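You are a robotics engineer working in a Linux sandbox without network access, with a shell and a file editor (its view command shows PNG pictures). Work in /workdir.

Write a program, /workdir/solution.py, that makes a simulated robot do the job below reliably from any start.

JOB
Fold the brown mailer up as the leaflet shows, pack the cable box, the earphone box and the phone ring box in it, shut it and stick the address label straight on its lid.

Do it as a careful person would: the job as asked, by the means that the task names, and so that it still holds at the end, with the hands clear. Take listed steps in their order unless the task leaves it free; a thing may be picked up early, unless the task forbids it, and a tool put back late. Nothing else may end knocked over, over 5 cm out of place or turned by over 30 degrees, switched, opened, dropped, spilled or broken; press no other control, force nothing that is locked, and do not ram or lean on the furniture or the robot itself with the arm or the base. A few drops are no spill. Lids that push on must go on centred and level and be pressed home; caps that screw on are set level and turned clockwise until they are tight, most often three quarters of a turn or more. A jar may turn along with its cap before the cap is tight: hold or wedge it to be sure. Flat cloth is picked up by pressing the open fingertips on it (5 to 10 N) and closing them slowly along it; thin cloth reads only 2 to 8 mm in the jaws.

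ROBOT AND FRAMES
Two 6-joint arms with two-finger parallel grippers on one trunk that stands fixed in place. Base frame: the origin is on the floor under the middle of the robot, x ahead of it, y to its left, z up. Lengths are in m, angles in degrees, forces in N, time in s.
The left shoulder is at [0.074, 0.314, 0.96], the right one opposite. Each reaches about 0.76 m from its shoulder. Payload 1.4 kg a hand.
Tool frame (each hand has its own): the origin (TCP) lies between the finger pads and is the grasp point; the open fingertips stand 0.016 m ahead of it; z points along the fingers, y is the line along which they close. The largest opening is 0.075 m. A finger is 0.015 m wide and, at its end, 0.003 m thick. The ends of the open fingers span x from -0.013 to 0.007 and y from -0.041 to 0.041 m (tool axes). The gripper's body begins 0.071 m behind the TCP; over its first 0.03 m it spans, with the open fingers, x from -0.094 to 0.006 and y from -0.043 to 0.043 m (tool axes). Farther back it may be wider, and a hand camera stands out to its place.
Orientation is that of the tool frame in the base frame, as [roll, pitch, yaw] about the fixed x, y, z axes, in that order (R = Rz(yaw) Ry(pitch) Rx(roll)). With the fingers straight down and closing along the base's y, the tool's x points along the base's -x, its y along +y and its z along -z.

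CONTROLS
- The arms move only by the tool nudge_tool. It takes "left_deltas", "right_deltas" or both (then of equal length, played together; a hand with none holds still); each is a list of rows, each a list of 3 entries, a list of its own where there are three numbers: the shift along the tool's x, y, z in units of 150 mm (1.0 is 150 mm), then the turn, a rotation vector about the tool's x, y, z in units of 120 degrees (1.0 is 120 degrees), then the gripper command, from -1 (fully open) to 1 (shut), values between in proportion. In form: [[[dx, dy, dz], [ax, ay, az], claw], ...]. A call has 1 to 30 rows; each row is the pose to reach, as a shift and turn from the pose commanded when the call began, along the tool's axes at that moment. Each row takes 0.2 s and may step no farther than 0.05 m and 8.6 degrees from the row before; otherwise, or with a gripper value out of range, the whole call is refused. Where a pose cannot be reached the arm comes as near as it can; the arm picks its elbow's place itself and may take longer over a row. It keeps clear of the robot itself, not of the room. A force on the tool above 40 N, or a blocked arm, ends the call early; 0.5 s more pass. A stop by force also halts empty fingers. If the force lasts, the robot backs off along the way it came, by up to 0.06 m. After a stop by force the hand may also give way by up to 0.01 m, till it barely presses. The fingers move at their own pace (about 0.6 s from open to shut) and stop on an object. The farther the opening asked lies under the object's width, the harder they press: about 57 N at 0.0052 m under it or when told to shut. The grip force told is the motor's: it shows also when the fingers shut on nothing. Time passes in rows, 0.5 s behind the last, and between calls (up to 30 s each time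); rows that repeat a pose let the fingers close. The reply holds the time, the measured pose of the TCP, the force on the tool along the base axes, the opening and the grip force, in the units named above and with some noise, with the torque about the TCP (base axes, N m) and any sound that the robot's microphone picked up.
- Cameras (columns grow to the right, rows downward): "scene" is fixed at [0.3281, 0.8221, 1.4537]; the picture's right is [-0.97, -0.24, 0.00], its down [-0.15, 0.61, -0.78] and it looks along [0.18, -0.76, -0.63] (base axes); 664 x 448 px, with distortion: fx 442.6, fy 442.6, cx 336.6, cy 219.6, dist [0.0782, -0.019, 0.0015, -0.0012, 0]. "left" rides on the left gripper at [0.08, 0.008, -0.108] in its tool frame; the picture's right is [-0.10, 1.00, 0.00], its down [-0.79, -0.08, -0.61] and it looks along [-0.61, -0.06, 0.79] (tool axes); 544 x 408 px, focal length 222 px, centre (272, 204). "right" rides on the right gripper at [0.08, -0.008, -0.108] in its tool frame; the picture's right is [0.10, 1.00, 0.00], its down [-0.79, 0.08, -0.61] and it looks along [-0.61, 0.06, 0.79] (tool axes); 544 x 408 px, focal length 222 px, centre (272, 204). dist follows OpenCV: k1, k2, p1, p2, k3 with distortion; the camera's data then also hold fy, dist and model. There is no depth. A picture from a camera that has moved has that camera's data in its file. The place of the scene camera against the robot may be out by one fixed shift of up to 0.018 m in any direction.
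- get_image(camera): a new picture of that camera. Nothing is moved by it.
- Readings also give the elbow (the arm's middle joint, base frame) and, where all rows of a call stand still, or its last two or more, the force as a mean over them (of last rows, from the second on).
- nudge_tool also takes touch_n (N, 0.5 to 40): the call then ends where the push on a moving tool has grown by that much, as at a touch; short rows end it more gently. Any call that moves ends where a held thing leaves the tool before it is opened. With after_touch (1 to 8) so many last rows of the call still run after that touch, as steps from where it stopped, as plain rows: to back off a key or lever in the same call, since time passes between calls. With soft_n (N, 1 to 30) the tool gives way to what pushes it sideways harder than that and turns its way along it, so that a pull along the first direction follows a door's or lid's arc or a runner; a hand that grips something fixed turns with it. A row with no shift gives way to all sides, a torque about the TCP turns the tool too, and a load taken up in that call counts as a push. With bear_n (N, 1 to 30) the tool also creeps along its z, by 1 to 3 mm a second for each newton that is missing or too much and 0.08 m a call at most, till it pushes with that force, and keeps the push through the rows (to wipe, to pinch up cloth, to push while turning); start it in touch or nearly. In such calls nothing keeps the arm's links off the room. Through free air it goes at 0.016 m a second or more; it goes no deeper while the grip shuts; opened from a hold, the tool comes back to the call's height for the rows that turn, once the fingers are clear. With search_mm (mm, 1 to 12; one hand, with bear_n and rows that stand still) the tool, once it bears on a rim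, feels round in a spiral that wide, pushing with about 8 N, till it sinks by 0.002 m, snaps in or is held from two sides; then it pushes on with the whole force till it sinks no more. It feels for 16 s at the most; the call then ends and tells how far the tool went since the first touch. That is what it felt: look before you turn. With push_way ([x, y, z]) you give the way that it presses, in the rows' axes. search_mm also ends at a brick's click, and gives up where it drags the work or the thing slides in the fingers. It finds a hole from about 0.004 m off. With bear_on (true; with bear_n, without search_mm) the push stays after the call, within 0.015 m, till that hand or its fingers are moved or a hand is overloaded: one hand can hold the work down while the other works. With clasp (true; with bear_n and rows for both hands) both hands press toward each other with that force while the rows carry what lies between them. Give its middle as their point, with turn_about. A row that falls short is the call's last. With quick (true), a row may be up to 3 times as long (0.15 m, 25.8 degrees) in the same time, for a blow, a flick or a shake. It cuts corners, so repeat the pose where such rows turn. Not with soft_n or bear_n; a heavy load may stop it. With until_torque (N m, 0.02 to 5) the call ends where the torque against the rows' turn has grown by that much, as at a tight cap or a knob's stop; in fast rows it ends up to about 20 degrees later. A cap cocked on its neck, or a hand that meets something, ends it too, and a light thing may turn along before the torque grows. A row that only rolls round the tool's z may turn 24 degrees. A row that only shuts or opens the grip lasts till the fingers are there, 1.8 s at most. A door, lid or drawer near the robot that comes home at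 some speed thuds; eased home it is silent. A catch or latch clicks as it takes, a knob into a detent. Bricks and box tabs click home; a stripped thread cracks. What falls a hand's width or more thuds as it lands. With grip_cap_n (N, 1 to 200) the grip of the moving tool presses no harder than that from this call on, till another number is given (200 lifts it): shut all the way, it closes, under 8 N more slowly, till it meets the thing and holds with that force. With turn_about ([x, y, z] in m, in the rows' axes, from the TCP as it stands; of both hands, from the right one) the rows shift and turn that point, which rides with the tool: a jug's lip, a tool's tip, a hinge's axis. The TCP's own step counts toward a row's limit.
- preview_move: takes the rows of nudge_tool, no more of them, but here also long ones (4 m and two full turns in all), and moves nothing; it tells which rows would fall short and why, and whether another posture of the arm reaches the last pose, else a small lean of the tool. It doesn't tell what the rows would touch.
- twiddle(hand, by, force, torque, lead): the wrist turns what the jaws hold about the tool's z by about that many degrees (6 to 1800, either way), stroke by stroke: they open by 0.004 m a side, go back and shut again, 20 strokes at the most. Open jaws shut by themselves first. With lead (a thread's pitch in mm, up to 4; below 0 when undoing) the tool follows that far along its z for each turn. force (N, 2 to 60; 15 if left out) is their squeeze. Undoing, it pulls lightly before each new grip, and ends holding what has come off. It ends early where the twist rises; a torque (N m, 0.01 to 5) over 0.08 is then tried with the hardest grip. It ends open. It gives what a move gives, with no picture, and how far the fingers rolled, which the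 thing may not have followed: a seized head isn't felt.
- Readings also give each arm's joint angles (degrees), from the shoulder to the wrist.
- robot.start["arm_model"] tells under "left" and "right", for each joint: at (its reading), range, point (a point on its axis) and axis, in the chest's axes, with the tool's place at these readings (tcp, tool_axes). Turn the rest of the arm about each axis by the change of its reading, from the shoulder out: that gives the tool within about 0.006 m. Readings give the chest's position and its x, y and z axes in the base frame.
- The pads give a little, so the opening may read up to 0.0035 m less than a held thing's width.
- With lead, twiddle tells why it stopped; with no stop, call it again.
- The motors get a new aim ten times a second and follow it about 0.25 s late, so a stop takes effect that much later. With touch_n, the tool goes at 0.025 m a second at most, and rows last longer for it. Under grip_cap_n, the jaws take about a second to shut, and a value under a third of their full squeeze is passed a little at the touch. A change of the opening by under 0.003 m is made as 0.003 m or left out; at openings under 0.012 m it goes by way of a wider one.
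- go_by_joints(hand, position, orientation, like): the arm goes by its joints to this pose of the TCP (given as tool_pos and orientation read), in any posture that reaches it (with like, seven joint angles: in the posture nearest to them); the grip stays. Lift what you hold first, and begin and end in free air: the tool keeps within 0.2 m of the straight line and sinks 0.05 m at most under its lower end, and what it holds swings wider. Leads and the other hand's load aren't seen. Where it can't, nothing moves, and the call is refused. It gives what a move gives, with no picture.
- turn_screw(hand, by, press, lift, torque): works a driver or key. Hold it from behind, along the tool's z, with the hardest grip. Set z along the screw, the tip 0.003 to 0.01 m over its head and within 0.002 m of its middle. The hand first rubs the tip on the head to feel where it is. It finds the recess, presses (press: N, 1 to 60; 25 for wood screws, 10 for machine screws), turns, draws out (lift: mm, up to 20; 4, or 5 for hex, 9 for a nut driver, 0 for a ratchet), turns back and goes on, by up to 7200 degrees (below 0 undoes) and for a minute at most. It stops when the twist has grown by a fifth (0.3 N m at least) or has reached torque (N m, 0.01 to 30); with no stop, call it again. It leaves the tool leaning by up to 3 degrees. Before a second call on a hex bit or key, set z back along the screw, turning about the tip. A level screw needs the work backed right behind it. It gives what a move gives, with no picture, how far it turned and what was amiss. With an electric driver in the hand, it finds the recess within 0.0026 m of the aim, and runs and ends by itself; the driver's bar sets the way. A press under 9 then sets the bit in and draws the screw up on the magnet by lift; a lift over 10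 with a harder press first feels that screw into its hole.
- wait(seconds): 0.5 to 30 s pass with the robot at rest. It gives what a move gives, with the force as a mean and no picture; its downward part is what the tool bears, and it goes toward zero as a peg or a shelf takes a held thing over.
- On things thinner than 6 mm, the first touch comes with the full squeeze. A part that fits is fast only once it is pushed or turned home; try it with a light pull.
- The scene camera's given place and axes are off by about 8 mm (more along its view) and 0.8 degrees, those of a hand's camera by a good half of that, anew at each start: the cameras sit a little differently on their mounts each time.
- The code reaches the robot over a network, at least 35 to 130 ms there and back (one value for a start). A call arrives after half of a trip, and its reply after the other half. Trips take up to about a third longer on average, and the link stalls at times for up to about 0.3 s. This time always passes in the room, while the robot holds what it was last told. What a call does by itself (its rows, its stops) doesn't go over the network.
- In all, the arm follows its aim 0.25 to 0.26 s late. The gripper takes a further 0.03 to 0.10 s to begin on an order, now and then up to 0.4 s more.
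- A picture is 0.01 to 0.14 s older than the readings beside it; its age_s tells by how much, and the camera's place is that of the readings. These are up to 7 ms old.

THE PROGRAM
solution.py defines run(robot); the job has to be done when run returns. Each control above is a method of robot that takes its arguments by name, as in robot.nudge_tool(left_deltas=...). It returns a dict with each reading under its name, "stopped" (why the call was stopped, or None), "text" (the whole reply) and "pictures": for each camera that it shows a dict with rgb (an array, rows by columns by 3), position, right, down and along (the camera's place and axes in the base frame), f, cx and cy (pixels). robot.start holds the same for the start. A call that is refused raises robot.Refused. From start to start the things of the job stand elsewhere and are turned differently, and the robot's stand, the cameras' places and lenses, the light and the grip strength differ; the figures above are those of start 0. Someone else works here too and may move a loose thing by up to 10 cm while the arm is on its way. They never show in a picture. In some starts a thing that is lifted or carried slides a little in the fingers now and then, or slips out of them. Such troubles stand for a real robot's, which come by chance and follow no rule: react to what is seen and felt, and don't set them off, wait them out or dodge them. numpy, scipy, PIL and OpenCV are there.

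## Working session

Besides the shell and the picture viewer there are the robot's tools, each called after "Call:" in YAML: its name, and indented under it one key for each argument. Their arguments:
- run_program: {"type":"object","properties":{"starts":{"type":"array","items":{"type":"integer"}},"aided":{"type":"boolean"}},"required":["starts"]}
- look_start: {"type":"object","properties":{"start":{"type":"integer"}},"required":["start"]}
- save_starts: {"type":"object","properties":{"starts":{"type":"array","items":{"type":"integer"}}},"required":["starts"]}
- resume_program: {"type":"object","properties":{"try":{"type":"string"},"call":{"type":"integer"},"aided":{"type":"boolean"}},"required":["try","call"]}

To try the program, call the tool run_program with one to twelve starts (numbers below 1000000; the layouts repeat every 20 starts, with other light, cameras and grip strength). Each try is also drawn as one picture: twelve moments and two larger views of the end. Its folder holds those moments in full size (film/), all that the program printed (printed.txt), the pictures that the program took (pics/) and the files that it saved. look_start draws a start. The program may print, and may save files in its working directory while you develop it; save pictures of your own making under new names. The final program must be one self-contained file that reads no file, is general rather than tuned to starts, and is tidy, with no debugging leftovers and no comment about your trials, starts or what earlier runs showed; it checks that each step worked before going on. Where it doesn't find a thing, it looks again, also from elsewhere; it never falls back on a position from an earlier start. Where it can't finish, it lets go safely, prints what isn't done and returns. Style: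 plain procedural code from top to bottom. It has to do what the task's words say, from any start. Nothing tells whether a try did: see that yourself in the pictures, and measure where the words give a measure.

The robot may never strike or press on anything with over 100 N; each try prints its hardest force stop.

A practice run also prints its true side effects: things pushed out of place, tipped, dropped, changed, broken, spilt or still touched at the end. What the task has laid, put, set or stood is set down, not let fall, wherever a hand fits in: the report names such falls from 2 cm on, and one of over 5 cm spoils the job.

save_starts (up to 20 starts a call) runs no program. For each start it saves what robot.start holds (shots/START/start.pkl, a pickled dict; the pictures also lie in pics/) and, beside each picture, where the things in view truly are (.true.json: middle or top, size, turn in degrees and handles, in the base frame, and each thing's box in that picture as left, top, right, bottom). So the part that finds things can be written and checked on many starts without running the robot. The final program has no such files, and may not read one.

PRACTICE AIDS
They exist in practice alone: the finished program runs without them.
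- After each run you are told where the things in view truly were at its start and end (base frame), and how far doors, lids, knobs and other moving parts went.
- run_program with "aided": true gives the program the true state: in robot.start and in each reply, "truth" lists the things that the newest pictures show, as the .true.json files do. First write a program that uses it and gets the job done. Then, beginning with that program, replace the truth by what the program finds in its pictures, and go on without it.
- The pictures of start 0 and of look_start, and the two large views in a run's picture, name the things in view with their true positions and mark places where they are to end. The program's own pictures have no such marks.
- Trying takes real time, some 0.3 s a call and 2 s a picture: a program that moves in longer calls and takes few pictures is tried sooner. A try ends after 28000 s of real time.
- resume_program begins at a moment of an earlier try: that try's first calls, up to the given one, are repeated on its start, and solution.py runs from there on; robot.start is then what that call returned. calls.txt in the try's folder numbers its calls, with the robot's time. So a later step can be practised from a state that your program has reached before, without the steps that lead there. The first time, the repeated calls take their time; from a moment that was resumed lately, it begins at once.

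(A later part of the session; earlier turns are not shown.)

```bash
cd /workdir; ls; ls src snap; wc -l src/* solution.py; cat x5.py; cat mk.sh
```

```text
__pycache__
bound.pkl
box.py
build.py
c1.py
c2.py
c3.py
c4.py
c5.py
cal.py
cal_10.json
cal_7.json
chk.py
d1.py
d2.py
d3.py
d4.py
d5.py
d6.py
dev.py
dr.sh
dry.py
ds.py
dv.py
e1.py
e2.py
e3.py
e4.py
e5.py
e6.py
e7.py
ed.py
err.pkl
f1.py
f2.py
f3.py
f4.py
f5.py
f6.py
f7.py
final.py
fit0.py
g1.py
g2.py
g3.py
g4.py
g5.py
geo.py
geo0.py
h1.py
h2.py
h3.py
harness.py
k1.py
k10.py
k11.py
k12.py
k13.py
k14.py
k15.py
k16.py
k16a.log
k17.py
k18.py
k19.py
k2.py
k20.py
k21.py
k22.py
k23.py
k24.py
k25.py
k26.py
k27.py
k28.py
k3.py
k30.py
k31.py
k32.py
k4.py
k5.py
k6.py
k7.py
k8.py
k9.py
kin.py
last.py
lay.py
lib.py
m1.py
m10.pkl
m2.py
m3.py
mk.sh
mkst.py
mont.py
mx.sh
new.pkl
obst.pkl
old.pkl
p1.py
pics
pv.py
r1.txt
r2.txt
rect.py
reh.py
rr.sh
runs
shots
sm.sh
snap
solution.py
solution_dev.py
sph.npy
src
src_093
src_101
src_103
src_112
src_113
src_123
src_127
src_134
st
start0
steps.py
steps_old.py
t.py
t1.py
t2.py
t3.pkl
t3.py
t4.pkl
t4.py
t5.pkl
t5.py
t6.py
t7.py
t8.py
tex.npy
v
x0.py
x1.py
x2.py
x3.py
x4.py
x5.py
snap:
01043709.py
01045413.py
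01050739.py
01090655.py
01094244.py
01095417.py
01101548.py
01102222.py
01112521.py
01130139.py
01141527.py
01145418.py
01145741.py
01173103.py
01174043.py
01184144.py
01184613.py
01202553.py
01214152.py
01220307.py
01220629.py
01221107.py
01221807.py
01225009.py
01230346.py
01231538.py
02011612.py
02014223.py
02021850.py
02024600.py
02031448.py
02032101.py
02053421.py
02061750.py
02063659.py
02064327.py
02064859.py
02065359.py
02072334.py
02072341.py
02073929.py
02101046.py
02224030.py
final_a.py
final_b.py
final_c.py
final_d.py

src:
a_arm.py
b_see.py
c_move.py
d_look.py
e_hold.py
f_walls.py
g_pack.py
h_lid.py
i_run.py
   139 src/a_arm.py
   228 src/b_see.py
   126 src/c_move.py
    98 src/d_look.py
    45 src/e_hold.py
   241 src/f_walls.py
   186 src/g_pack.py
   142 src/h_lid.py
    54 src/i_run.py
  2487 solution.py
  3746 total
# a stop in the middle of the pinch, on each side
HIT=set(); _go=go
def go(h,*aims,**options):
    f=sys._getframe(1); _go(h,*aims,**options)
    if f.f_code.co_name=='seat_tabs' and f.f_locals.get('width')==18 and h not in HIT:
        HIT.add(h)
        for k in HANDS: stand_still(k)
        raise Trouble('forced')
_gbj=go_by_joints
def go_by_joints(h,goal):
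    _gbj(h,goal); print('   by joints',h,(read_pose(h,S.reading)[0]-goal.command[0]).round(1),S.reading[h+'_joint angles'],'t %.0f'%S.reading['clock'])
#!/bin/bash
# usage: mk.sh "args of dev_run" [override.py]
cd /workdir; mkdir -p snap; n=snap/$(date +%d%H%M%S).py; cat src/[a-z]_*.py harness.py $2 > $n; if [ -z "$2" ]; then echo "BUILT='mk.sh'" >> $n; fi; echo "def run(robot): dev_run(robot,$1)" >> $n; cp $n solution.py; python3 -c "import ast;ast.parse(open('solution.py').read())"
```

```bash
cd /workdir; python3 build.py; cp solution.py snap/final_e.py; cp -r src src_139; diff snap/final_d.py snap/final_e.py; python3 -m pyflakes solution.py 2>/dev/null | head
```

```text
unused set() lines 2513 longest 120
702,704c702,703
< def rest(seconds):
<     stopped = call('wait', seconds=seconds)['stopped']
<     if stopped:
---
> def require_unstopped(reply):
>     if reply['stopped']:
707c706,710
<         raise Trouble('a hand gave way: %s' % stopped)
---
>         raise Trouble('a hand gave way: %s' % reply['stopped'])
> 
> 
> def rest(seconds):
>     require_unstopped(call('wait', seconds=seconds))
773c776
<     """Take the hand's measured pose as its command, as the robot does after a stop."""
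---
>     """Take the hand's measured pose as its command, as the robot does after a stop; the two may differ a little."""
774a778
>     S.adrift.add(h)
895a900,909
> def go_by_joints(h, goal):
>     """A move through free air after which the hand's command is known exactly."""
>     p, R = goal.command
>     angles = Rotation.from_matrix(R).as_euler('xyz', degrees=True)
>     require_unstopped(call('go_by_joints', hand=h, position=(p / 1000).tolist(), orientation=angles.tolist(),
>                            like=S.reading[h + '_joint angles']))
>     S.aims[h] = goal
>     S.adrift.discard(h)
> 
> 
897c911,917
<     move({h: [in_base(h, (270, -330 * SIDE[h], 984), rot(Z, 30 * SIDE[h]) @ DOWN, width)] for h in hands}, step=45)
---
>     goals = {h: [in_base(h, (270, -330 * SIDE[h], 984), rot(Z, 30 * SIDE[h]) @ DOWN, width)] for h in hands}
>     if S.adrift & set(hands):
>         rows = {h: rows_along(S.aims[h], goals[h], 45) for h in hands}
>         move({h: rows[h][:-2] for h in hands}, step=46)
>         for h in hands:
>             go_by_joints(h, rows[h][-1])
>     move(goals, step=45)
1152a1173
>     S.fold['front'] = min(S.fold['front'], 92)
1698c1719
<     S.locked |= locked
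---
>     S.locked |= locked | {'front': 90}
1725c1746,1748
<     """Note how a loose box lies, looking near its last place or all over the left of the table."""
---
>     """Note how a loose box lies, looking near its last place or all round the tray; a poor fit counts only where it is
>     expected.
>     """
1728c1751,1752
<     area = [around(middle, 108, 9) for middle in last[:2]] if near else [range(190, 700, 9), range(-60, 620, 9)]
---
>     area = ([around(middle, 108, 9) for middle in last[:2]] if near
>             else [np.arange(190, S.tray[0] + 190, 9), range(-60, 620, 9)])
1731,1732c1755,1758
<         result = find_block(screened(views), mask, size, 4, *area, range(0, 180, 15), *known, *[last[:4]] * near)
<         result.x, result.good = np.r_[result.x, 0, 0], result.good or result.found > max(11, result.missed)
---
>         result = find_block(screened(views), mask, size, 4, *area, range(0, 180, 15), *known, last[:4])
>         expected = name in S.lifted or np.linalg.norm(result.x[:2] - last[:2]) < 25
>         result.x, result.good = (np.r_[result.x, 0, 0],
>                                  result.good or (expected and result.found > max(11, result.missed)))
2406,2408c2432,2434
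<     vars(S).update(robot=robot, reading=robot.start, tries=1, aims={}, clicked=False, grips={}, locked={}, load=None,
<                    way_back={}, labelled=False, lifted=set(), stirred={}, worked=set(), guesses=[], flat_place=None,
<                    box_place=None, fold=dict.fromkeys(FOLDS, 0), mounts={}, wood={}, obstacles={})
---
>     vars(S).update(robot=robot, reading=robot.start, tries=1, aims={}, adrift=set(), clicked=False, grips={}, locked={},
>                    load=None, way_back={}, labelled=False, lifted=set(), stirred={}, worked=set(), guesses=[],
>                    flat_place=None, box_place=None, fold=dict.fromkeys(FOLDS, 0), mounts={}, wood={}, obstacles={})
2436,2437c2462,2463
<     """Let go of the mailer and take both hands away from it."""
<     for h in HANDS[::-1]:
---
>     """Let go of the mailer and take both hands away from it, a hand that holds it last."""
>     for h in sorted(HANDS[::-1], key=lambda h: h in S.grips):
```

Call:
run_program:
  starts: [700,701,703,705,706,708,710,712,714,715,717,718]

```text
start 700: the program ran to its end; ended at 997 s after 1051 calls; force stops 0; side effects: none; picture: runs/139_start700/film.png
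truly, at the start (base frame, m): brown mailer middle [0.441, 0.009, 0.751], turned -123.0 degrees; cable box middle [0.463, 0.318, 0.762], turned 149.0 degrees; brown mailer inside top [0.445, 0.007, 0.753], turned -123.0 degrees; earphone box middle [0.507, 0.383, 0.762], turned 141.0 degrees; phone ring box middle [0.55, 0.448, 0.762], turned 152.0 degrees; address label middle [0.511, -0.315, 0.825], turned -90.0 degrees; label feeder middle [0.555, -0.315, 0.787], turned -90.0 degrees; brown mailer right inner wall middle [0.343, -0.143, 0.751], turned to 0.0 degrees (shut 90.0, open 0.0); brown mailer right wall top middle [0.36, -0.117, 0.751], turned to -0.0 degrees (shut 90.0, open 0.0); brown mailer right back ear middle [0.45, -0.124, 0.751], turned to 0.0 degrees (shut 90.0, open 0.0); right drawer of the table middle [0.498, -0.29, 0.655], slid to 0.0 (shut 0.0, open 0.31); brown mailer right outer wall middle [0.378, -0.09, 0.751], turned to -0.0 degrees (shut 90.0, open 0.0); picking tray middle [0.507, 0.383, 0.757], turned 146.0 degrees; brown mailer right lid wing middle [0.522, -0.16, 0.751], turned to 0.0 degrees (shut 90.0, open 0.0); brown mailer right front ear middle [0.317, -0.038, 0.751], turned to -0.0 degrees (shut 90.0, open 0.0)
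truly, at the end (base frame, m): address label middle [0.412, 0.034, 0.809], turned -97.0 degrees; brown mailer left wall top middle [0.422, 0.133, 0.81], turned to 82.4 degrees (shut 90.0, open 0.0); brown mailer left outer wall middle [0.422, 0.137, 0.781], turned to 89.6 degrees (shut 90.0, open 0.0); brown mailer left inner wall middle [0.421, 0.13, 0.782], turned to 96.9 degrees (shut 90.0, open 0.0); brown mailer left lid wing middle [0.421, 0.12, 0.787], turned to 103.3 degrees (shut 90.0, open 0.0); picking tray middle [0.507, 0.384, 0.757], turned 146.0 degrees; label feeder middle [0.555, -0.315, 0.787], turned -90.0 degrees; brown mailer front wall middle [0.36, 0.055, 0.78], turned to 89.3 degrees (shut 90.0, open 0.0); brown mailer lid middle [0.412, 0.049, 0.807], turned to 91.5 degrees (shut 90.0, open 0.0); brown mailer right wall top middle [0.402, -0.036, 0.81], turned to 90.3 degrees (shut 90.0, open 0.0); brown mailer right outer wall middle [0.402, -0.039, 0.781], turned to 89.5 degrees (shut 90.0, open 0.0); brown mailer right inner wall middle [0.402, -0.032, 0.781], turned to 89.0 degrees (shut 90.0, open 0.0); brown mailer right lid wing middle [0.404, -0.023, 0.787], turned to 103.2 degrees (shut 90.0, open 0.0); brown mailer back wall middle [0.462, 0.043, 0.781], turned to 91.2 degrees (shut 90.0, open 0.0); left drawer of the table middle [0.498, 0.31, 0.655], slid to 0.0 (shut 0.0, open 0.31); right drawer of the table middle [0.498, -0.29, 0.655], slid to 0.0 (shut 0.0, open 0.31)
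truly, parts that move: brown mailer right inner wall turns from 90 (shut) to 0 (open) degrees: 0 at the start, 0 to 111.3 on the way, 89 at the end; brown mailer right wall top turns from 90 (shut) to 0 (open) degrees: -0 at the start, -0 to 98.2 on the way, 90.3 at the end; brown mailer right back ear turns from 90 (shut) to 0 (open) degrees: 0 at the start, -77.2 to 172 on the way, 89.4 at the end; right drawer of the table slides from 0 (shut) to 310 (open) mm: 0 at the start, 0 to 0 on the way, 0 at the end; brown mailer right outer wall turns from 90 (shut) to 0 (open) degrees: -0 at the start, -0 to 90.6 on the way, 89.5 at the end; brown mailer right lid wing turns from 90 (shut) to 0 (open) degrees: 0 at the start, -7.1 to 172 on the way, 103.2 at the end; brown mailer right front ear turns from 90 (shut) to 0 (open) degrees: -0 at the start, -1.5 to 172 on the way, 89.4 at the end; brown mailer left front ear turns from 90 (shut) to 0 (open) degrees: -0 at the start, -0 to 172 on the way, 89.4 at the end
The mailer is folded, packed, shut and labelled.

start 701: the program ran to its end; ended at 116 s after 202 calls; force stops 0; side effects: none; picture: runs/139_start701/film.png
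truly, at the start (base frame, m): brown mailer middle [0.418, 0.043, 0.751], turned -58.0 degrees; cable box middle [0.438, 0.452, 0.762], turned -22.0 degrees; brown mailer inside top [0.422, 0.045, 0.753], turned -58.0 degrees; earphone box middle [0.406, 0.381, 0.762], turned -30.0 degrees; phone ring box middle [0.373, 0.31, 0.762], turned -19.0 degrees; address label middle [0.454, -0.355, 0.825], turned -88.0 degrees; brown mailer left inner wall middle [0.323, 0.197, 0.751], turned to -0.0 degrees (shut 90.0, open 0.0); brown mailer left wall top middle [0.339, 0.17, 0.751], turned to -0.0 degrees (shut 90.0, open 0.0); picking tray middle [0.406, 0.381, 0.757], turned -25.0 degrees; brown mailer left back ear middle [0.429, 0.176, 0.751], turned to 0.0 degrees (shut 90.0, open 0.0); brown mailer left outer wall middle [0.356, 0.143, 0.751], turned to -0.0 degrees (shut 90.0, open 0.0); label feeder middle [0.498, -0.354, 0.787], turned -88.0 degrees; brown mailer left lid wing middle [0.502, 0.21, 0.751], turned to 0.0 degrees (shut 90.0, open 0.0); brown mailer left front ear middle [0.294, 0.092, 0.751], turned to -0.0 degrees (shut 90.0, open 0.0); brown mailer back wall middle [0.487, 0.085, 0.751], turned to -0.0 degrees (shut 90.0, open 0.0); left drawer of the table middle [0.448, 0.31, 0.655], slid to 0.0 (shut 0.0, open 0.31)
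truly, at the end (base frame, m): brown mailer middle [0.418, 0.043, 0.751], turned -58.0 degrees; cable box middle [0.438, 0.452, 0.762], turned -22.0 degrees; earphone box middle [0.406, 0.381, 0.762], turned -30.0 degrees; phone ring box middle [0.373, 0.31, 0.762], turned -19.0 degrees; address label middle [0.454, -0.355, 0.825], turned -88.0 degrees; brown mailer left inner wall middle [0.323, 0.197, 0.751], turned to -0.0 degrees (shut 90.0, open 0.0); picking tray middle [0.406, 0.381, 0.757], turned -25.0 degrees; brown mailer left wall top middle [0.339, 0.17, 0.751], turned to -0.0 degrees (shut 90.0, open 0.0); label feeder middle [0.498, -0.354, 0.787], turned -88.0 degrees; brown mailer left outer wall middle [0.356, 0.143, 0.751], turned to -0.0 degrees (shut 90.0, open 0.0); brown mailer left back ear middle [0.429, 0.176, 0.751], turned to 0.0 degrees (shut 90.0, open 0.0); brown mailer left front ear middle [0.294, 0.092, 0.751], turned to -0.0 degrees (shut 90.0, open 0.0); brown mailer left lid wing middle [0.502, 0.21, 0.751], turned to 0.0 degrees (shut 90.0, open 0.0); brown mailer right front ear middle [0.408, -0.09, 0.751], turned to -0.0 degrees (shut 90.0, open 0.0); left drawer of the table middle [0.448, 0.31, 0.655], slid to 0.0 (shut 0.0, open 0.31); right drawer of the table middle [0.448, -0.29, 0.655], slid to 0.0 (shut 0.0, open 0.31)
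truly, parts that move: brown mailer left inner wall turns from 90 (shut) to 0 (open) degrees: -0 at the start, -0 to -0 on the way, -0 at the end; brown mailer left wall top turns from 90 (shut) to 0 (open) degrees: -0 at the start, -0 to -0 on the way, -0 at the end; brown mailer left back ear turns from 90 (shut) to 0 (open) degrees: 0 at the start, 0 to 0 on the way, 0 at the end; brown mailer left outer wall turns from 90 (shut) to 0 (open) degrees: -0 at the start, -0 to -0 on the way, -0 at the end; brown mailer left lid wing turns from 90 (shut) to 0 (open) degrees: 0 at the start, 0 to 0 on the way, 0 at the end; brown mailer left front ear turns from 90 (shut) to 0 (open) degrees: -0 at the start, -0 to -0 on the way, -0 at the end; brown mailer back wall turns from 90 (shut) to 0 (open) degrees: -0 at the start, -0 to -0 on the way, -0 at the end; left drawer of the table slides from 0 (shut) to 310 (open) mm: 0 at the start, 0 to 0 on the way, 0 at the end
survey, try 1: the leaflet was not found.
survey, try 2: the leaflet was not found.
survey, try 3: the leaflet was not found.
survey, try 4: the leaflet was not found.
survey, try 5: the leaflet was not found.
Not done: survey, square up, lift flap, push flap, fold back, fold front, press walls, fold ears left, crease side left, roll side left, fold ears right, crease side right, roll side right, ready box, pack cable box, pack earphone box, pack phone ring box, ready lid, fold flap, fold wing right, fold wing left, shut lid, stick label

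start 703: the program ran to its end; ended at 892 s after 998 calls; force stops 0; side effects: none; picture: runs/139_start703/film.png
truly, at the start (base frame, m): brown mailer middle [0.43, -0.072, 0.751], turned -104.0 degrees; cable box middle [0.527, 0.238, 0.762], turned -113.0 degrees; brown mailer inside top [0.434, -0.073, 0.753], turned -104.0 degrees; earphone box middle [0.457, 0.272, 0.762], turned -121.0 degrees; phone ring box middle [0.387, 0.306, 0.762], turned -110.0 degrees; address label middle [0.512, -0.431, 0.825], turned -89.0 degrees; brown mailer right front ear middle [0.328, -0.158, 0.751], turned to -0.0 degrees (shut 90.0, open 0.0); brown mailer front wall middle [0.352, -0.053, 0.751], turned to 0.0 degrees (shut 90.0, open 0.0); brown mailer right outer wall middle [0.402, -0.186, 0.751], turned to -0.0 degrees (shut 90.0, open 0.0); brown mailer right wall top middle [0.395, -0.217, 0.751], turned to -0.0 degrees (shut 90.0, open 0.0); brown mailer right inner wall middle [0.387, -0.248, 0.751], turned to -0.0 degrees (shut 90.0, open 0.0); brown mailer left front ear middle [0.378, 0.051, 0.751], turned to -0.0 degrees (shut 90.0, open 0.0); brown mailer right back ear middle [0.482, -0.195, 0.751], turned to 0.0 degrees (shut 90.0, open 0.0); brown mailer back wall middle [0.508, -0.091, 0.751], turned to -0.0 degrees (shut 90.0, open 0.0); brown mailer left outer wall middle [0.458, 0.043, 0.751], turned to -0.0 degrees (shut 90.0, open 0.0); brown mailer left wall top middle [0.465, 0.074, 0.751], turned to -0.0 degrees (shut 90.0, open 0.0)
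truly, at the end (base frame, m): address label middle [0.407, 0.02, 0.809], turned -97.0 degrees; picking tray middle [0.457, 0.272, 0.757], turned -116.0 degrees; brown mailer left wall top middle [0.411, 0.119, 0.81], turned to 88.5 degrees (shut 90.0, open 0.0); brown mailer left outer wall middle [0.411, 0.123, 0.781], turned to 89.5 degrees (shut 90.0, open 0.0); brown mailer left inner wall middle [0.411, 0.115, 0.782], turned to 90.7 degrees (shut 90.0, open 0.0); brown mailer left lid wing middle [0.411, 0.106, 0.787], turned to 103.3 degrees (shut 90.0, open 0.0); brown mailer right wall top middle [0.396, -0.05, 0.81], turned to 88.3 degrees (shut 90.0, open 0.0); brown mailer right outer wall middle [0.396, -0.054, 0.781], turned to 89.5 degrees (shut 90.0, open 0.0); label feeder middle [0.556, -0.43, 0.787], turned -89.0 degrees; brown mailer right inner wall middle [0.396, -0.047, 0.782], turned to 91.0 degrees (shut 90.0, open 0.0); brown mailer front wall middle [0.352, 0.039, 0.78], turned to 89.3 degrees (shut 90.0, open 0.0); brown mailer lid middle [0.404, 0.034, 0.807], turned to 91.5 degrees (shut 90.0, open 0.0); right drawer of the table middle [0.498, -0.39, 0.655], slid to 0.0 (shut 0.0, open 0.31); brown mailer back wall middle [0.454, 0.03, 0.781], turned to 91.2 degrees (shut 90.0, open 0.0); left drawer of the table middle [0.498, 0.21, 0.655], slid to 0.0 (shut 0.0, open 0.31)
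truly, parts that move: brown mailer right front ear turns from 90 (shut) to 0 (open) degrees: -0 at the start, -1 to 172 on the way, 89.4 at the end; brown mailer front wall turns from 90 (shut) to 0 (open) degrees: 0 at the start, 0 to 96.9 on the way, 89.3 at the end; brown mailer right outer wall turns from 90 (shut) to 0 (open) degrees: -0 at the start, -0 to 90.5 on the way, 89.5 at the end; brown mailer right wall top turns from 90 (shut) to 0 (open) degrees: -0 at the start, -0 to 98.5 on the way, 88.3 at the end; brown mailer right inner wall turns from 90 (shut) to 0 (open) degrees: -0 at the start, -0 to 108.2 on the way, 91 at the end; brown mailer left front ear turns from 90 (shut) to 0 (open) degrees: -0 at the start, -0 to 172 on the way, 89.4 at the end; brown mailer right back ear turns from 90 (shut) to 0 (open) degrees: 0 at the start, -76.7 to 172 on the way, 89.4 at the end; brown mailer back wall turns from 90 (shut) to 0 (open) degrees: -0 at the start, -0 to 162 on the way, 91.2 at the end
The mailer is folded, packed, shut and labelled.

start 705: the program ran to its end; ended at 917 s after 988 calls; force stops 0; side effects: none; picture: runs/139_start705/film.png
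truly, at the start (base frame, m): brown mailer middle [0.36, -0.032, 0.751], turned -121.0 degrees; cable box middle [0.485, 0.416, 0.762], turned -43.0 degrees; brown mailer inside top [0.364, -0.034, 0.753], turned -121.0 degrees; earphone box middle [0.429, 0.361, 0.762], turned -51.0 degrees; phone ring box middle [0.373, 0.307, 0.762], turned -40.0 degrees; address label middle [0.408, -0.407, 0.825], turned -89.0 degrees; brown mailer left front ear middle [0.349, 0.101, 0.751], turned to -0.0 degrees (shut 90.0, open 0.0); label feeder middle [0.452, -0.406, 0.787], turned -89.0 degrees; brown mailer left inner wall middle [0.455, 0.123, 0.751], turned to -0.0 degrees (shut 90.0, open 0.0); brown mailer left wall top middle [0.438, 0.096, 0.751], turned to -0.0 degrees (shut 90.0, open 0.0); brown mailer left outer wall middle [0.422, 0.069, 0.751], turned to -0.0 degrees (shut 90.0, open 0.0); picking tray middle [0.429, 0.361, 0.757], turned -46.0 degrees; brown mailer front wall middle [0.292, 0.01, 0.751], turned to 0.0 degrees (shut 90.0, open 0.0); brown mailer right inner wall middle [0.266, -0.187, 0.751], turned to -0.0 degrees (shut 90.0, open 0.0); brown mailer left back ear middle [0.484, 0.019, 0.751], turned to 0.0 degrees (shut 90.0, open 0.0); brown mailer right wall top middle [0.283, -0.16, 0.751], turned to -0.0 degrees (shut 90.0, open 0.0)
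truly, at the end (base frame, m): brown mailer middle [0.405, 0.034, 0.751], turned -99.0 degrees; address label middle [0.405, 0.019, 0.809], turned -100.0 degrees; picking tray middle [0.429, 0.362, 0.757], turned -46.0 degrees; label feeder middle [0.452, -0.406, 0.787], turned -89.0 degrees; brown mailer left wall top middle [0.418, 0.118, 0.81], turned to 88.2 degrees (shut 90.0, open 0.0); brown mailer left outer wall middle [0.418, 0.121, 0.781], turned to 89.5 degrees (shut 90.0, open 0.0); brown mailer left inner wall middle [0.417, 0.114, 0.782], turned to 91.1 degrees (shut 90.0, open 0.0); brown mailer left lid wing middle [0.417, 0.105, 0.787], turned to 103.3 degrees (shut 90.0, open 0.0); brown mailer right wall top middle [0.391, -0.05, 0.81], turned to 90.4 degrees (shut 90.0, open 0.0); brown mailer front wall middle [0.353, 0.042, 0.78], turned to 89.3 degrees (shut 90.0, open 0.0); brown mailer lid middle [0.405, 0.034, 0.807], turned to 91.5 degrees (shut 90.0, open 0.0); brown mailer right outer wall middle [0.391, -0.054, 0.781], turned to 89.5 degrees (shut 90.0, open 0.0); brown mailer right inner wall middle [0.392, -0.047, 0.781], turned to 88.9 degrees (shut 90.0, open 0.0); brown mailer back wall middle [0.455, 0.026, 0.781], turned to 91.2 degrees (shut 90.0, open 0.0)
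truly, parts that move: brown mailer left front ear turns from 90 (shut) to 0 (open) degrees: -0 at the start, -0 to 172 on the way, 89.5 at the end; brown mailer left inner wall turns from 90 (shut) to 0 (open) degrees: -0 at the start, -0 to 109.6 on the way, 91.1 at the end; brown mailer left wall top turns from 90 (shut) to 0 (open) degrees: -0 at the start, -0.1 to 91 on the way, 88.2 at the end; brown mailer left outer wall turns from 90 (shut) to 0 (open) degrees: -0 at the start, -1.3 to 90.8 on the way, 89.5 at the end; brown mailer front wall turns from 90 (shut) to 0 (open) degrees: 0 at the start, -0.8 to 97.1 on the way, 89.3 at the end; brown mailer right inner wall turns from 90 (shut) to 0 (open) degrees: -0 at the start, -0 to 104 on the way, 88.9 at the end; brown mailer left back ear turns from 90 (shut) to 0 (open) degrees: 0 at the start, -44.5 to 172 on the way, 89.5 at the end; brown mailer right wall top turns from 90 (shut) to 0 (open) degrees: -0 at the start, -0 to 98.5 on the way, 90.4 at the end
The mailer is folded, packed, shut and labelled.

start 706: the program ran to its end; ended at 912 s after 1018 calls; force stops 0; side effects: none; picture: runs/139_start706/film.png
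truly, at the start (base frame, m): brown mailer middle [0.303, 0.051, 0.751], turned -109.0 degrees; cable box middle [0.338, 0.469, 0.762], turned 7.0 degrees; brown mailer inside top [0.306, 0.05, 0.753], turned -109.0 degrees; earphone box middle [0.343, 0.391, 0.762], turned -1.0 degrees; phone ring box middle [0.349, 0.313, 0.762], turned 10.0 degrees; address label middle [0.361, -0.315, 0.825], turned -90.0 degrees; brown mailer right outer wall middle [0.263, -0.06, 0.751], turned to -0.0 degrees (shut 90.0, open 0.0); brown mailer right front ear middle [0.192, -0.024, 0.751], turned to -0.0 degrees (shut 90.0, open 0.0); brown mailer right wall top middle [0.253, -0.09, 0.751], turned to -0.0 degrees (shut 90.0, open 0.0); brown mailer front wall middle [0.227, 0.078, 0.751], turned to 0.0 degrees (shut 90.0, open 0.0); brown mailer right back ear middle [0.341, -0.077, 0.751], turned to 0.0 degrees (shut 90.0, open 0.0); brown mailer back wall middle [0.379, 0.024, 0.751], turned to -0.0 degrees (shut 90.0, open 0.0); brown mailer right inner wall middle [0.242, -0.12, 0.751], turned to -0.0 degrees (shut 90.0, open 0.0); brown mailer right lid wing middle [0.421, -0.095, 0.751], turned to 0.0 degrees (shut 90.0, open 0.0); picking tray middle [0.343, 0.391, 0.757], turned 4.0 degrees; brown mailer left outer wall middle [0.342, 0.162, 0.751], turned to -0.0 degrees (shut 90.0, open 0.0)
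truly, at the end (base frame, m): address label middle [0.415, 0.039, 0.809], turned -93.0 degrees; label feeder middle [0.405, -0.315, 0.787], turned -90.0 degrees; picking tray middle [0.343, 0.391, 0.757], turned 4.0 degrees; brown mailer left wall top middle [0.424, 0.14, 0.81], turned to 87.8 degrees (shut 90.0, open 0.0); brown mailer left outer wall middle [0.424, 0.144, 0.781], turned to 89.5 degrees (shut 90.0, open 0.0); brown mailer left inner wall middle [0.423, 0.136, 0.782], turned to 91.5 degrees (shut 90.0, open 0.0); brown mailer left lid wing middle [0.423, 0.127, 0.787], turned to 103.3 degrees (shut 90.0, open 0.0); brown mailer front wall middle [0.363, 0.061, 0.78], turned to 89.3 degrees (shut 90.0, open 0.0); brown mailer lid middle [0.415, 0.055, 0.807], turned to 91.5 degrees (shut 90.0, open 0.0); brown mailer right wall top middle [0.406, -0.029, 0.81], turned to 83.6 degrees (shut 90.0, open 0.0); brown mailer back wall middle [0.465, 0.05, 0.781], turned to 91.2 degrees (shut 90.0, open 0.0); brown mailer right outer wall middle [0.405, -0.033, 0.781], turned to 89.6 degrees (shut 90.0, open 0.0); brown mailer right inner wall middle [0.406, -0.025, 0.782], turned to 95.7 degrees (shut 90.0, open 0.0); square parcel middle [0.666, 0.355, 0.77], turned -96.0 degrees
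truly, parts that move: brown mailer right outer wall turns from 90 (shut) to 0 (open) degrees: -0 at the start, -0 to 90.5 on the way, 89.6 at the end; brown mailer right front ear turns from 90 (shut) to 0 (open) degrees: -0 at the start, -0.5 to 172 on the way, 89.5 at the end; brown mailer right wall top turns from 90 (shut) to 0 (open) degrees: -0 at the start, -0 to 98.4 on the way, 83.6 at the end; brown mailer front wall turns from 90 (shut) to 0 (open) degrees: 0 at the start, -2.8 to 97.8 on the way, 89.3 at the end; brown mailer right back ear turns from 90 (shut) to 0 (open) degrees: 0 at the start, -77.7 to 172 on the way, 89.4 at the end; brown mailer back wall turns from 90 (shut) to 0 (open) degrees: -0 at the start, -0 to 162.3 on the way, 91.2 at the end; brown mailer right inner wall turns from 90 (shut) to 0 (open) degrees: -0 at the start, -0 to 107.4 on the way, 95.7 at the end; brown mailer right lid wing turns from 90 (shut) to 0 (open) degrees: 0 at the start, -7.2 to 172 on the way, 103.2 at the end
shut_lid, try 1: the lid does not stay shut.
The mailer is folded, packed, shut and labelled.

start 708: the program ran to its end; ended at 871 s after 994 calls; force stops 0; side effects: none; picture: runs/139_start708/film.png
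truly, at the start (base frame, m): brown mailer middle [0.29, 0.091, 0.751], turned -91.0 degrees; cable box middle [0.415, 0.383, 0.762], turned 149.0 degrees; brown mailer inside top [0.294, 0.091, 0.753], turned -91.0 degrees; earphone box middle [0.458, 0.448, 0.762], turned 141.0 degrees; phone ring box middle [0.502, 0.512, 0.762], turned 152.0 degrees; address label middle [0.411, -0.265, 0.825], turned -90.0 degrees; brown mailer right outer wall middle [0.288, -0.027, 0.751], turned to -0.0 degrees (shut 90.0, open 0.0); brown mailer right front ear middle [0.21, -0.016, 0.751], turned to -0.0 degrees (shut 90.0, open 0.0); brown mailer front wall middle [0.21, 0.092, 0.751], turned to -0.0 degrees (shut 90.0, open 0.0); brown mailer right wall top middle [0.288, -0.059, 0.751], turned to -0.0 degrees (shut 90.0, open 0.0); brown mailer right back ear middle [0.368, -0.018, 0.751], turned to 0.0 degrees (shut 90.0, open 0.0); brown mailer back wall middle [0.371, 0.09, 0.751], turned to -0.0 degrees (shut 90.0, open 0.0); brown mailer right inner wall middle [0.288, -0.09, 0.751], turned to -0.0 degrees (shut 90.0, open 0.0); brown mailer left front ear middle [0.212, 0.199, 0.751], turned to -0.0 degrees (shut 90.0, open 0.0); brown mailer left outer wall middle [0.292, 0.208, 0.751], turned to -0.0 degrees (shut 90.0, open 0.0); brown mailer right lid wing middle [0.448, -0.009, 0.751], turned to 0.0 degrees (shut 90.0, open 0.0)
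truly, at the end (base frame, m): brown mailer middle [0.416, 0.06, 0.751], turned -97.0 degrees; address label middle [0.416, 0.044, 0.809], turned -96.0 degrees; brown mailer left wall top middle [0.426, 0.145, 0.809], turned to 91.7 degrees (shut 90.0, open 0.0); label feeder middle [0.455, -0.265, 0.787], turned -90.0 degrees; brown mailer left outer wall middle [0.426, 0.148, 0.781], turned to 89.5 degrees (shut 90.0, open 0.0); brown mailer left inner wall middle [0.425, 0.141, 0.781], turned to 87.6 degrees (shut 90.0, open 0.0); brown mailer left lid wing middle [0.425, 0.132, 0.787], turned to 103.3 degrees (shut 90.0, open 0.0); picking tray middle [0.458, 0.448, 0.757], turned 146.0 degrees; brown mailer front wall middle [0.364, 0.066, 0.78], turned to 89.3 degrees (shut 90.0, open 0.0); brown mailer tuck flap middle [0.367, 0.066, 0.779], turned to 88.0 degrees (shut 90.0, open 0.0); brown mailer lid middle [0.416, 0.06, 0.807], turned to 91.5 degrees (shut 90.0, open 0.0); brown mailer back wall middle [0.466, 0.054, 0.781], turned to 91.2 degrees (shut 90.0, open 0.0); brown mailer right wall top middle [0.406, -0.024, 0.809], turned to 91.6 degrees (shut 90.0, open 0.0); brown mailer right outer wall middle [0.405, -0.028, 0.781], turned to 89.5 degrees (shut 90.0, open 0.0); brown mailer right inner wall middle [0.406, -0.021, 0.781], turned to 87.6 degrees (shut 90.0, open 0.0)
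truly, parts that move: brown mailer right outer wall turns from 90 (shut) to 0 (open) degrees: -0 at the start, -0 to 90.5 on the way, 89.5 at the end; brown mailer right front ear turns from 90 (shut) to 0 (open) degrees: -0 at the start, -1.4 to 172 on the way, 89.5 at the end; brown mailer front wall turns from 90 (shut) to 0 (open) degrees: -0 at the start, -0.6 to 97.7 on the way, 89.3 at the end; brown mailer right wall top turns from 90 (shut) to 0 (open) degrees: -0 at the start, -0 to 98.6 on the way, 91.6 at the end; brown mailer right back ear turns from 90 (shut) to 0 (open) degrees: 0 at the start, -78.2 to 172 on the way, 89.7 at the end; brown mailer back wall turns from 90 (shut) to 0 (open) degrees: -0 at the start, -0 to 162.4 on the way, 91.2 at the end; brown mailer right inner wall turns from 90 (shut) to 0 (open) degrees: -0 at the start, -0 to 106 on the way, 87.6 at the end; brown mailer left front ear turns from 90 (shut) to 0 (open) degrees: -0 at the start, -1.5 to 172 on the way, 89.4 at the end
The mailer is folded, packed, shut and labelled.

start 710: the program ran to its end; ended at 939 s after 994 calls; force stops 0; side effects: none; picture: runs/139_start710/film.png
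truly, at the start (base frame, m): brown mailer middle [0.42, -0.036, 0.751], turned -96.0 degrees; cable box middle [0.519, 0.364, 0.762], turned 41.0 degrees; brown mailer inside top [0.424, -0.037, 0.753], turned -96.0 degrees; earphone box middle [0.568, 0.303, 0.762], turned 33.0 degrees; phone ring box middle [0.616, 0.242, 0.762], turned 44.0 degrees; address label middle [0.511, -0.415, 0.825], turned -90.0 degrees; brown mailer right inner wall middle [0.4, -0.217, 0.751], turned to -0.0 degrees (shut 90.0, open 0.0); label feeder middle [0.555, -0.415, 0.787], turned -90.0 degrees; brown mailer right wall top middle [0.404, -0.185, 0.751], turned to -0.0 degrees (shut 90.0, open 0.0); brown mailer right front ear middle [0.33, -0.135, 0.751], turned to -0.0 degrees (shut 90.0, open 0.0); brown mailer right outer wall middle [0.407, -0.153, 0.751], turned to -0.0 degrees (shut 90.0, open 0.0); right drawer of the table middle [0.498, -0.39, 0.655], slid to 0.0 (shut 0.0, open 0.31); brown mailer right back ear middle [0.487, -0.152, 0.751], turned to 0.0 degrees (shut 90.0, open 0.0); picking tray middle [0.568, 0.303, 0.757], turned 38.0 degrees
truly, at the end (base frame, m): address label middle [0.406, 0.022, 0.809], turned -101.0 degrees; brown mailer left wall top middle [0.415, 0.12, 0.81], turned to 86.1 degrees (shut 90.0, open 0.0); brown mailer left outer wall middle [0.416, 0.123, 0.781], turned to 89.5 degrees (shut 90.0, open 0.0); brown mailer left inner wall middle [0.415, 0.116, 0.782], turned to 93.2 degrees (shut 90.0, open 0.0); brown mailer left lid wing middle [0.414, 0.107, 0.787], turned to 103.3 degrees (shut 90.0, open 0.0); brown mailer right wall top middle [0.387, -0.048, 0.81], turned to 89.2 degrees (shut 90.0, open 0.0); brown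 mailer front wall middle [0.35, 0.044, 0.78], turned to 89.3 degrees (shut 90.0, open 0.0); label feeder middle [0.555, -0.415, 0.787], turned -90.0 degrees; brown mailer right outer wall middle [0.387, -0.052, 0.781], turned to 89.5 degrees (shut 90.0, open 0.0); brown mailer lid middle [0.402, 0.036, 0.807], turned to 91.5 degrees (shut 90.0, open 0.0); brown mailer right inner wall middle [0.388, -0.045, 0.781], turned to 90.1 degrees (shut 90.0, open 0.0); picking tray middle [0.568, 0.303, 0.757], turned 38.0 degrees; brown mailer back wall middle [0.451, 0.027, 0.781], turned to 91.2 degrees (shut 90.0, open 0.0); right drawer of the table middle [0.498, -0.39, 0.655], slid to 0.0 (shut 0.0, open 0.31); left drawer of the table middle [0.498, 0.21, 0.655], slid to 0.0 (shut 0.0, open 0.31)
truly, parts that move: brown mailer right inner wall turns from 90 (shut) to 0 (open) degrees: -0 at the start, -0 to 104.1 on the way, 90.1 at the end; brown mailer right wall top turns from 90 (shut) to 0 (open) degrees: -0 at the start, -0 to 98.9 on the way, 89.2 at the end; brown mailer right front ear turns from 90 (shut) to 0 (open) degrees: -0 at the start, -1.5 to 172 on the way, 89.4 at the end; brown mailer right outer wall turns from 90 (shut) to 0 (open) degrees: -0 at the start, -0 to 90.8 on the way, 89.5 at the end; right drawer of the table slides from 0 (shut) to 310 (open) mm: 0 at the start, 0 to 0 on the way, 0 at the end; brown mailer right back ear turns from 90 (shut) to 0 (open) degrees: 0 at the start, -77.9 to 172 on the way, 89.4 at the end; brown mailer left inner wall turns from 90 (shut) to 0 (open) degrees: -0 at the start, -0 to 104.2 on the way, 93.2 at the end; brown mailer left front ear turns from 90 (shut) to 0 (open) degrees: -0 at the start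, -0 to 172 on the way, 89.4 at the end
The mailer is folded, packed, shut and labelled.

start 712: the program ran to its end; ended at 911 s after 1024 calls; force stops 0; side effects: none; picture: runs/139_start712/film.png
truly, at the start (base frame, m): brown mailer middle [0.382, -0.059, 0.751], turned -68.0 degrees; cable box middle [0.459, 0.383, 0.762], turned -29.0 degrees; brown mailer inside top [0.386, -0.058, 0.753], turned -68.0 degrees; earphone box middle [0.417, 0.317, 0.762], turned -37.0 degrees; phone ring box middle [0.375, 0.251, 0.762], turned -26.0 degrees; address label middle [0.411, -0.415, 0.825], turned -90.0 degrees; brown mailer front wall middle [0.308, -0.09, 0.751], turned to 0.0 degrees (shut 90.0, open 0.0); brown mailer right front ear middle [0.349, -0.189, 0.751], turned to -0.0 degrees (shut 90.0, open 0.0); brown mailer left front ear middle [0.268, 0.01, 0.751], turned to -0.0 degrees (shut 90.0, open 0.0); brown mailer right outer wall middle [0.426, -0.168, 0.751], turned to -0.0 degrees (shut 90.0, open 0.0); brown mailer left outer wall middle [0.337, 0.05, 0.751], turned to -0.0 degrees (shut 90.0, open 0.0); brown mailer back wall middle [0.457, -0.029, 0.751], turned to -0.0 degrees (shut 90.0, open 0.0); brown mailer right wall top middle [0.439, -0.198, 0.751], turned to -0.0 degrees (shut 90.0, open 0.0); brown mailer left inner wall middle [0.313, 0.109, 0.751], turned to -0.0 degrees (shut 90.0, open 0.0); picking tray middle [0.417, 0.317, 0.757], turned -32.0 degrees; brown mailer left wall top middle [0.325, 0.08, 0.751], turned to -0.0 degrees (shut 90.0, open 0.0)
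truly, at the end (base frame, m): address label middle [0.422, 0.013, 0.81], turned -98.0 degrees; picking tray middle [0.417, 0.317, 0.757], turned -32.0 degrees; label feeder middle [0.455, -0.415, 0.787], turned -90.0 degrees; brown mailer left wall top middle [0.429, 0.111, 0.81], turned to 84.5 degrees (shut 90.0, open 0.0); brown mailer left outer wall middle [0.429, 0.114, 0.781], turned to 89.5 degrees (shut 90.0, open 0.0); brown mailer left inner wall middle [0.428, 0.107, 0.782], turned to 94.7 degrees (shut 90.0, open 0.0); brown mailer left lid wing middle [0.428, 0.098, 0.787], turned to 103.3 degrees (shut 90.0, open 0.0); brown mailer right wall top middle [0.404, -0.057, 0.81], turned to 89.5 degrees (shut 90.0, open 0.0); brown mailer front wall middle [0.365, 0.034, 0.78], turned to 89.3 degrees (shut 90.0, open 0.0); brown mailer right outer wall middle [0.403, -0.061, 0.781], turned to 89.5 degrees (shut 90.0, open 0.0); brown mailer lid middle [0.417, 0.027, 0.807], turned to 91.5 degrees (shut 90.0, open 0.0); brown mailer right inner wall middle [0.404, -0.054, 0.781], turned to 89.8 degrees (shut 90.0, open 0.0); brown mailer back wall middle [0.467, 0.019, 0.781], turned to 91.2 degrees (shut 90.0, open 0.0)
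truly, parts that move: brown mailer front wall turns from 90 (shut) to 0 (open) degrees: 0 at the start, 0 to 97.6 on the way, 89.3 at the end; brown mailer right front ear turns from 90 (shut) to 0 (open) degrees: -0 at the start, -1.4 to 172 on the way, 89.4 at the end; brown mailer left front ear turns from 90 (shut) to 0 (open) degrees: -0 at the start, -0 to 172 on the way, 89.4 at the end; brown mailer right outer wall turns from 90 (shut) to 0 (open) degrees: -0 at the start, -0 to 90.8 on the way, 89.5 at the end; brown mailer left outer wall turns from 90 (shut) to 0 (open) degrees: -0 at the start, -0.5 to 90.8 on the way, 89.5 at the end; brown mailer back wall turns from 90 (shut) to 0 (open) degrees: -0 at the start, -0 to 162.2 on the way, 91.2 at the end; brown mailer right wall top turns from 90 (shut) to 0 (open) degrees: -0 at the start, -0 to 98.9 on the way, 89.5 at the end; brown mailer left inner wall turns from 90 (shut) to 0 (open) degrees: -0 at the start, -0 to 109.7 on the way, 94.7 at the end
The mailer is folded, packed, shut and labelled.

start 714: the program ran to its end; ended at 924 s after 1083 calls; force stops 0; side effects: none; picture: runs/139_start714/film.png
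truly, at the start (base frame, m): brown mailer middle [0.242, -0.047, 0.751], turned -73.0 degrees; cable box middle [0.473, 0.324, 0.762], turned -73.0 degrees; brown mailer inside top [0.246, -0.046, 0.753], turned -73.0 degrees; earphone box middle [0.397, 0.305, 0.762], turned -81.0 degrees; phone ring box middle [0.321, 0.286, 0.762], turned -70.0 degrees; address label middle [0.361, -0.365, 0.825], turned -90.0 degrees; picking tray middle [0.397, 0.305, 0.757], turned -76.0 degrees; brown mailer left lid wing middle [0.367, 0.093, 0.751], turned to 0.0 degrees (shut 90.0, open 0.0); brown mailer left back ear middle [0.287, 0.079, 0.751], turned to 0.0 degrees (shut 90.0, open 0.0); brown mailer back wall middle [0.319, -0.024, 0.751], turned to -0.0 degrees (shut 90.0, open 0.0); brown mailer right outer wall middle [0.276, -0.159, 0.751], turned to -0.0 degrees (shut 90.0, open 0.0); brown mailer front wall middle [0.165, -0.07, 0.751], turned to 0.0 degrees (shut 90.0, open 0.0); brown mailer right back ear middle [0.349, -0.127, 0.751], turned to 0.0 degrees (shut 90.0, open 0.0); brown mailer left inner wall middle [0.19, 0.127, 0.751], turned to -0.0 degrees (shut 90.0, open 0.0); brown mailer right front ear middle [0.197, -0.173, 0.751], turned to -0.0 degrees (shut 90.0, open 0.0); brown mailer right wall top middle [0.285, -0.19, 0.751], turned to -0.0 degrees (shut 90.0, open 0.0)
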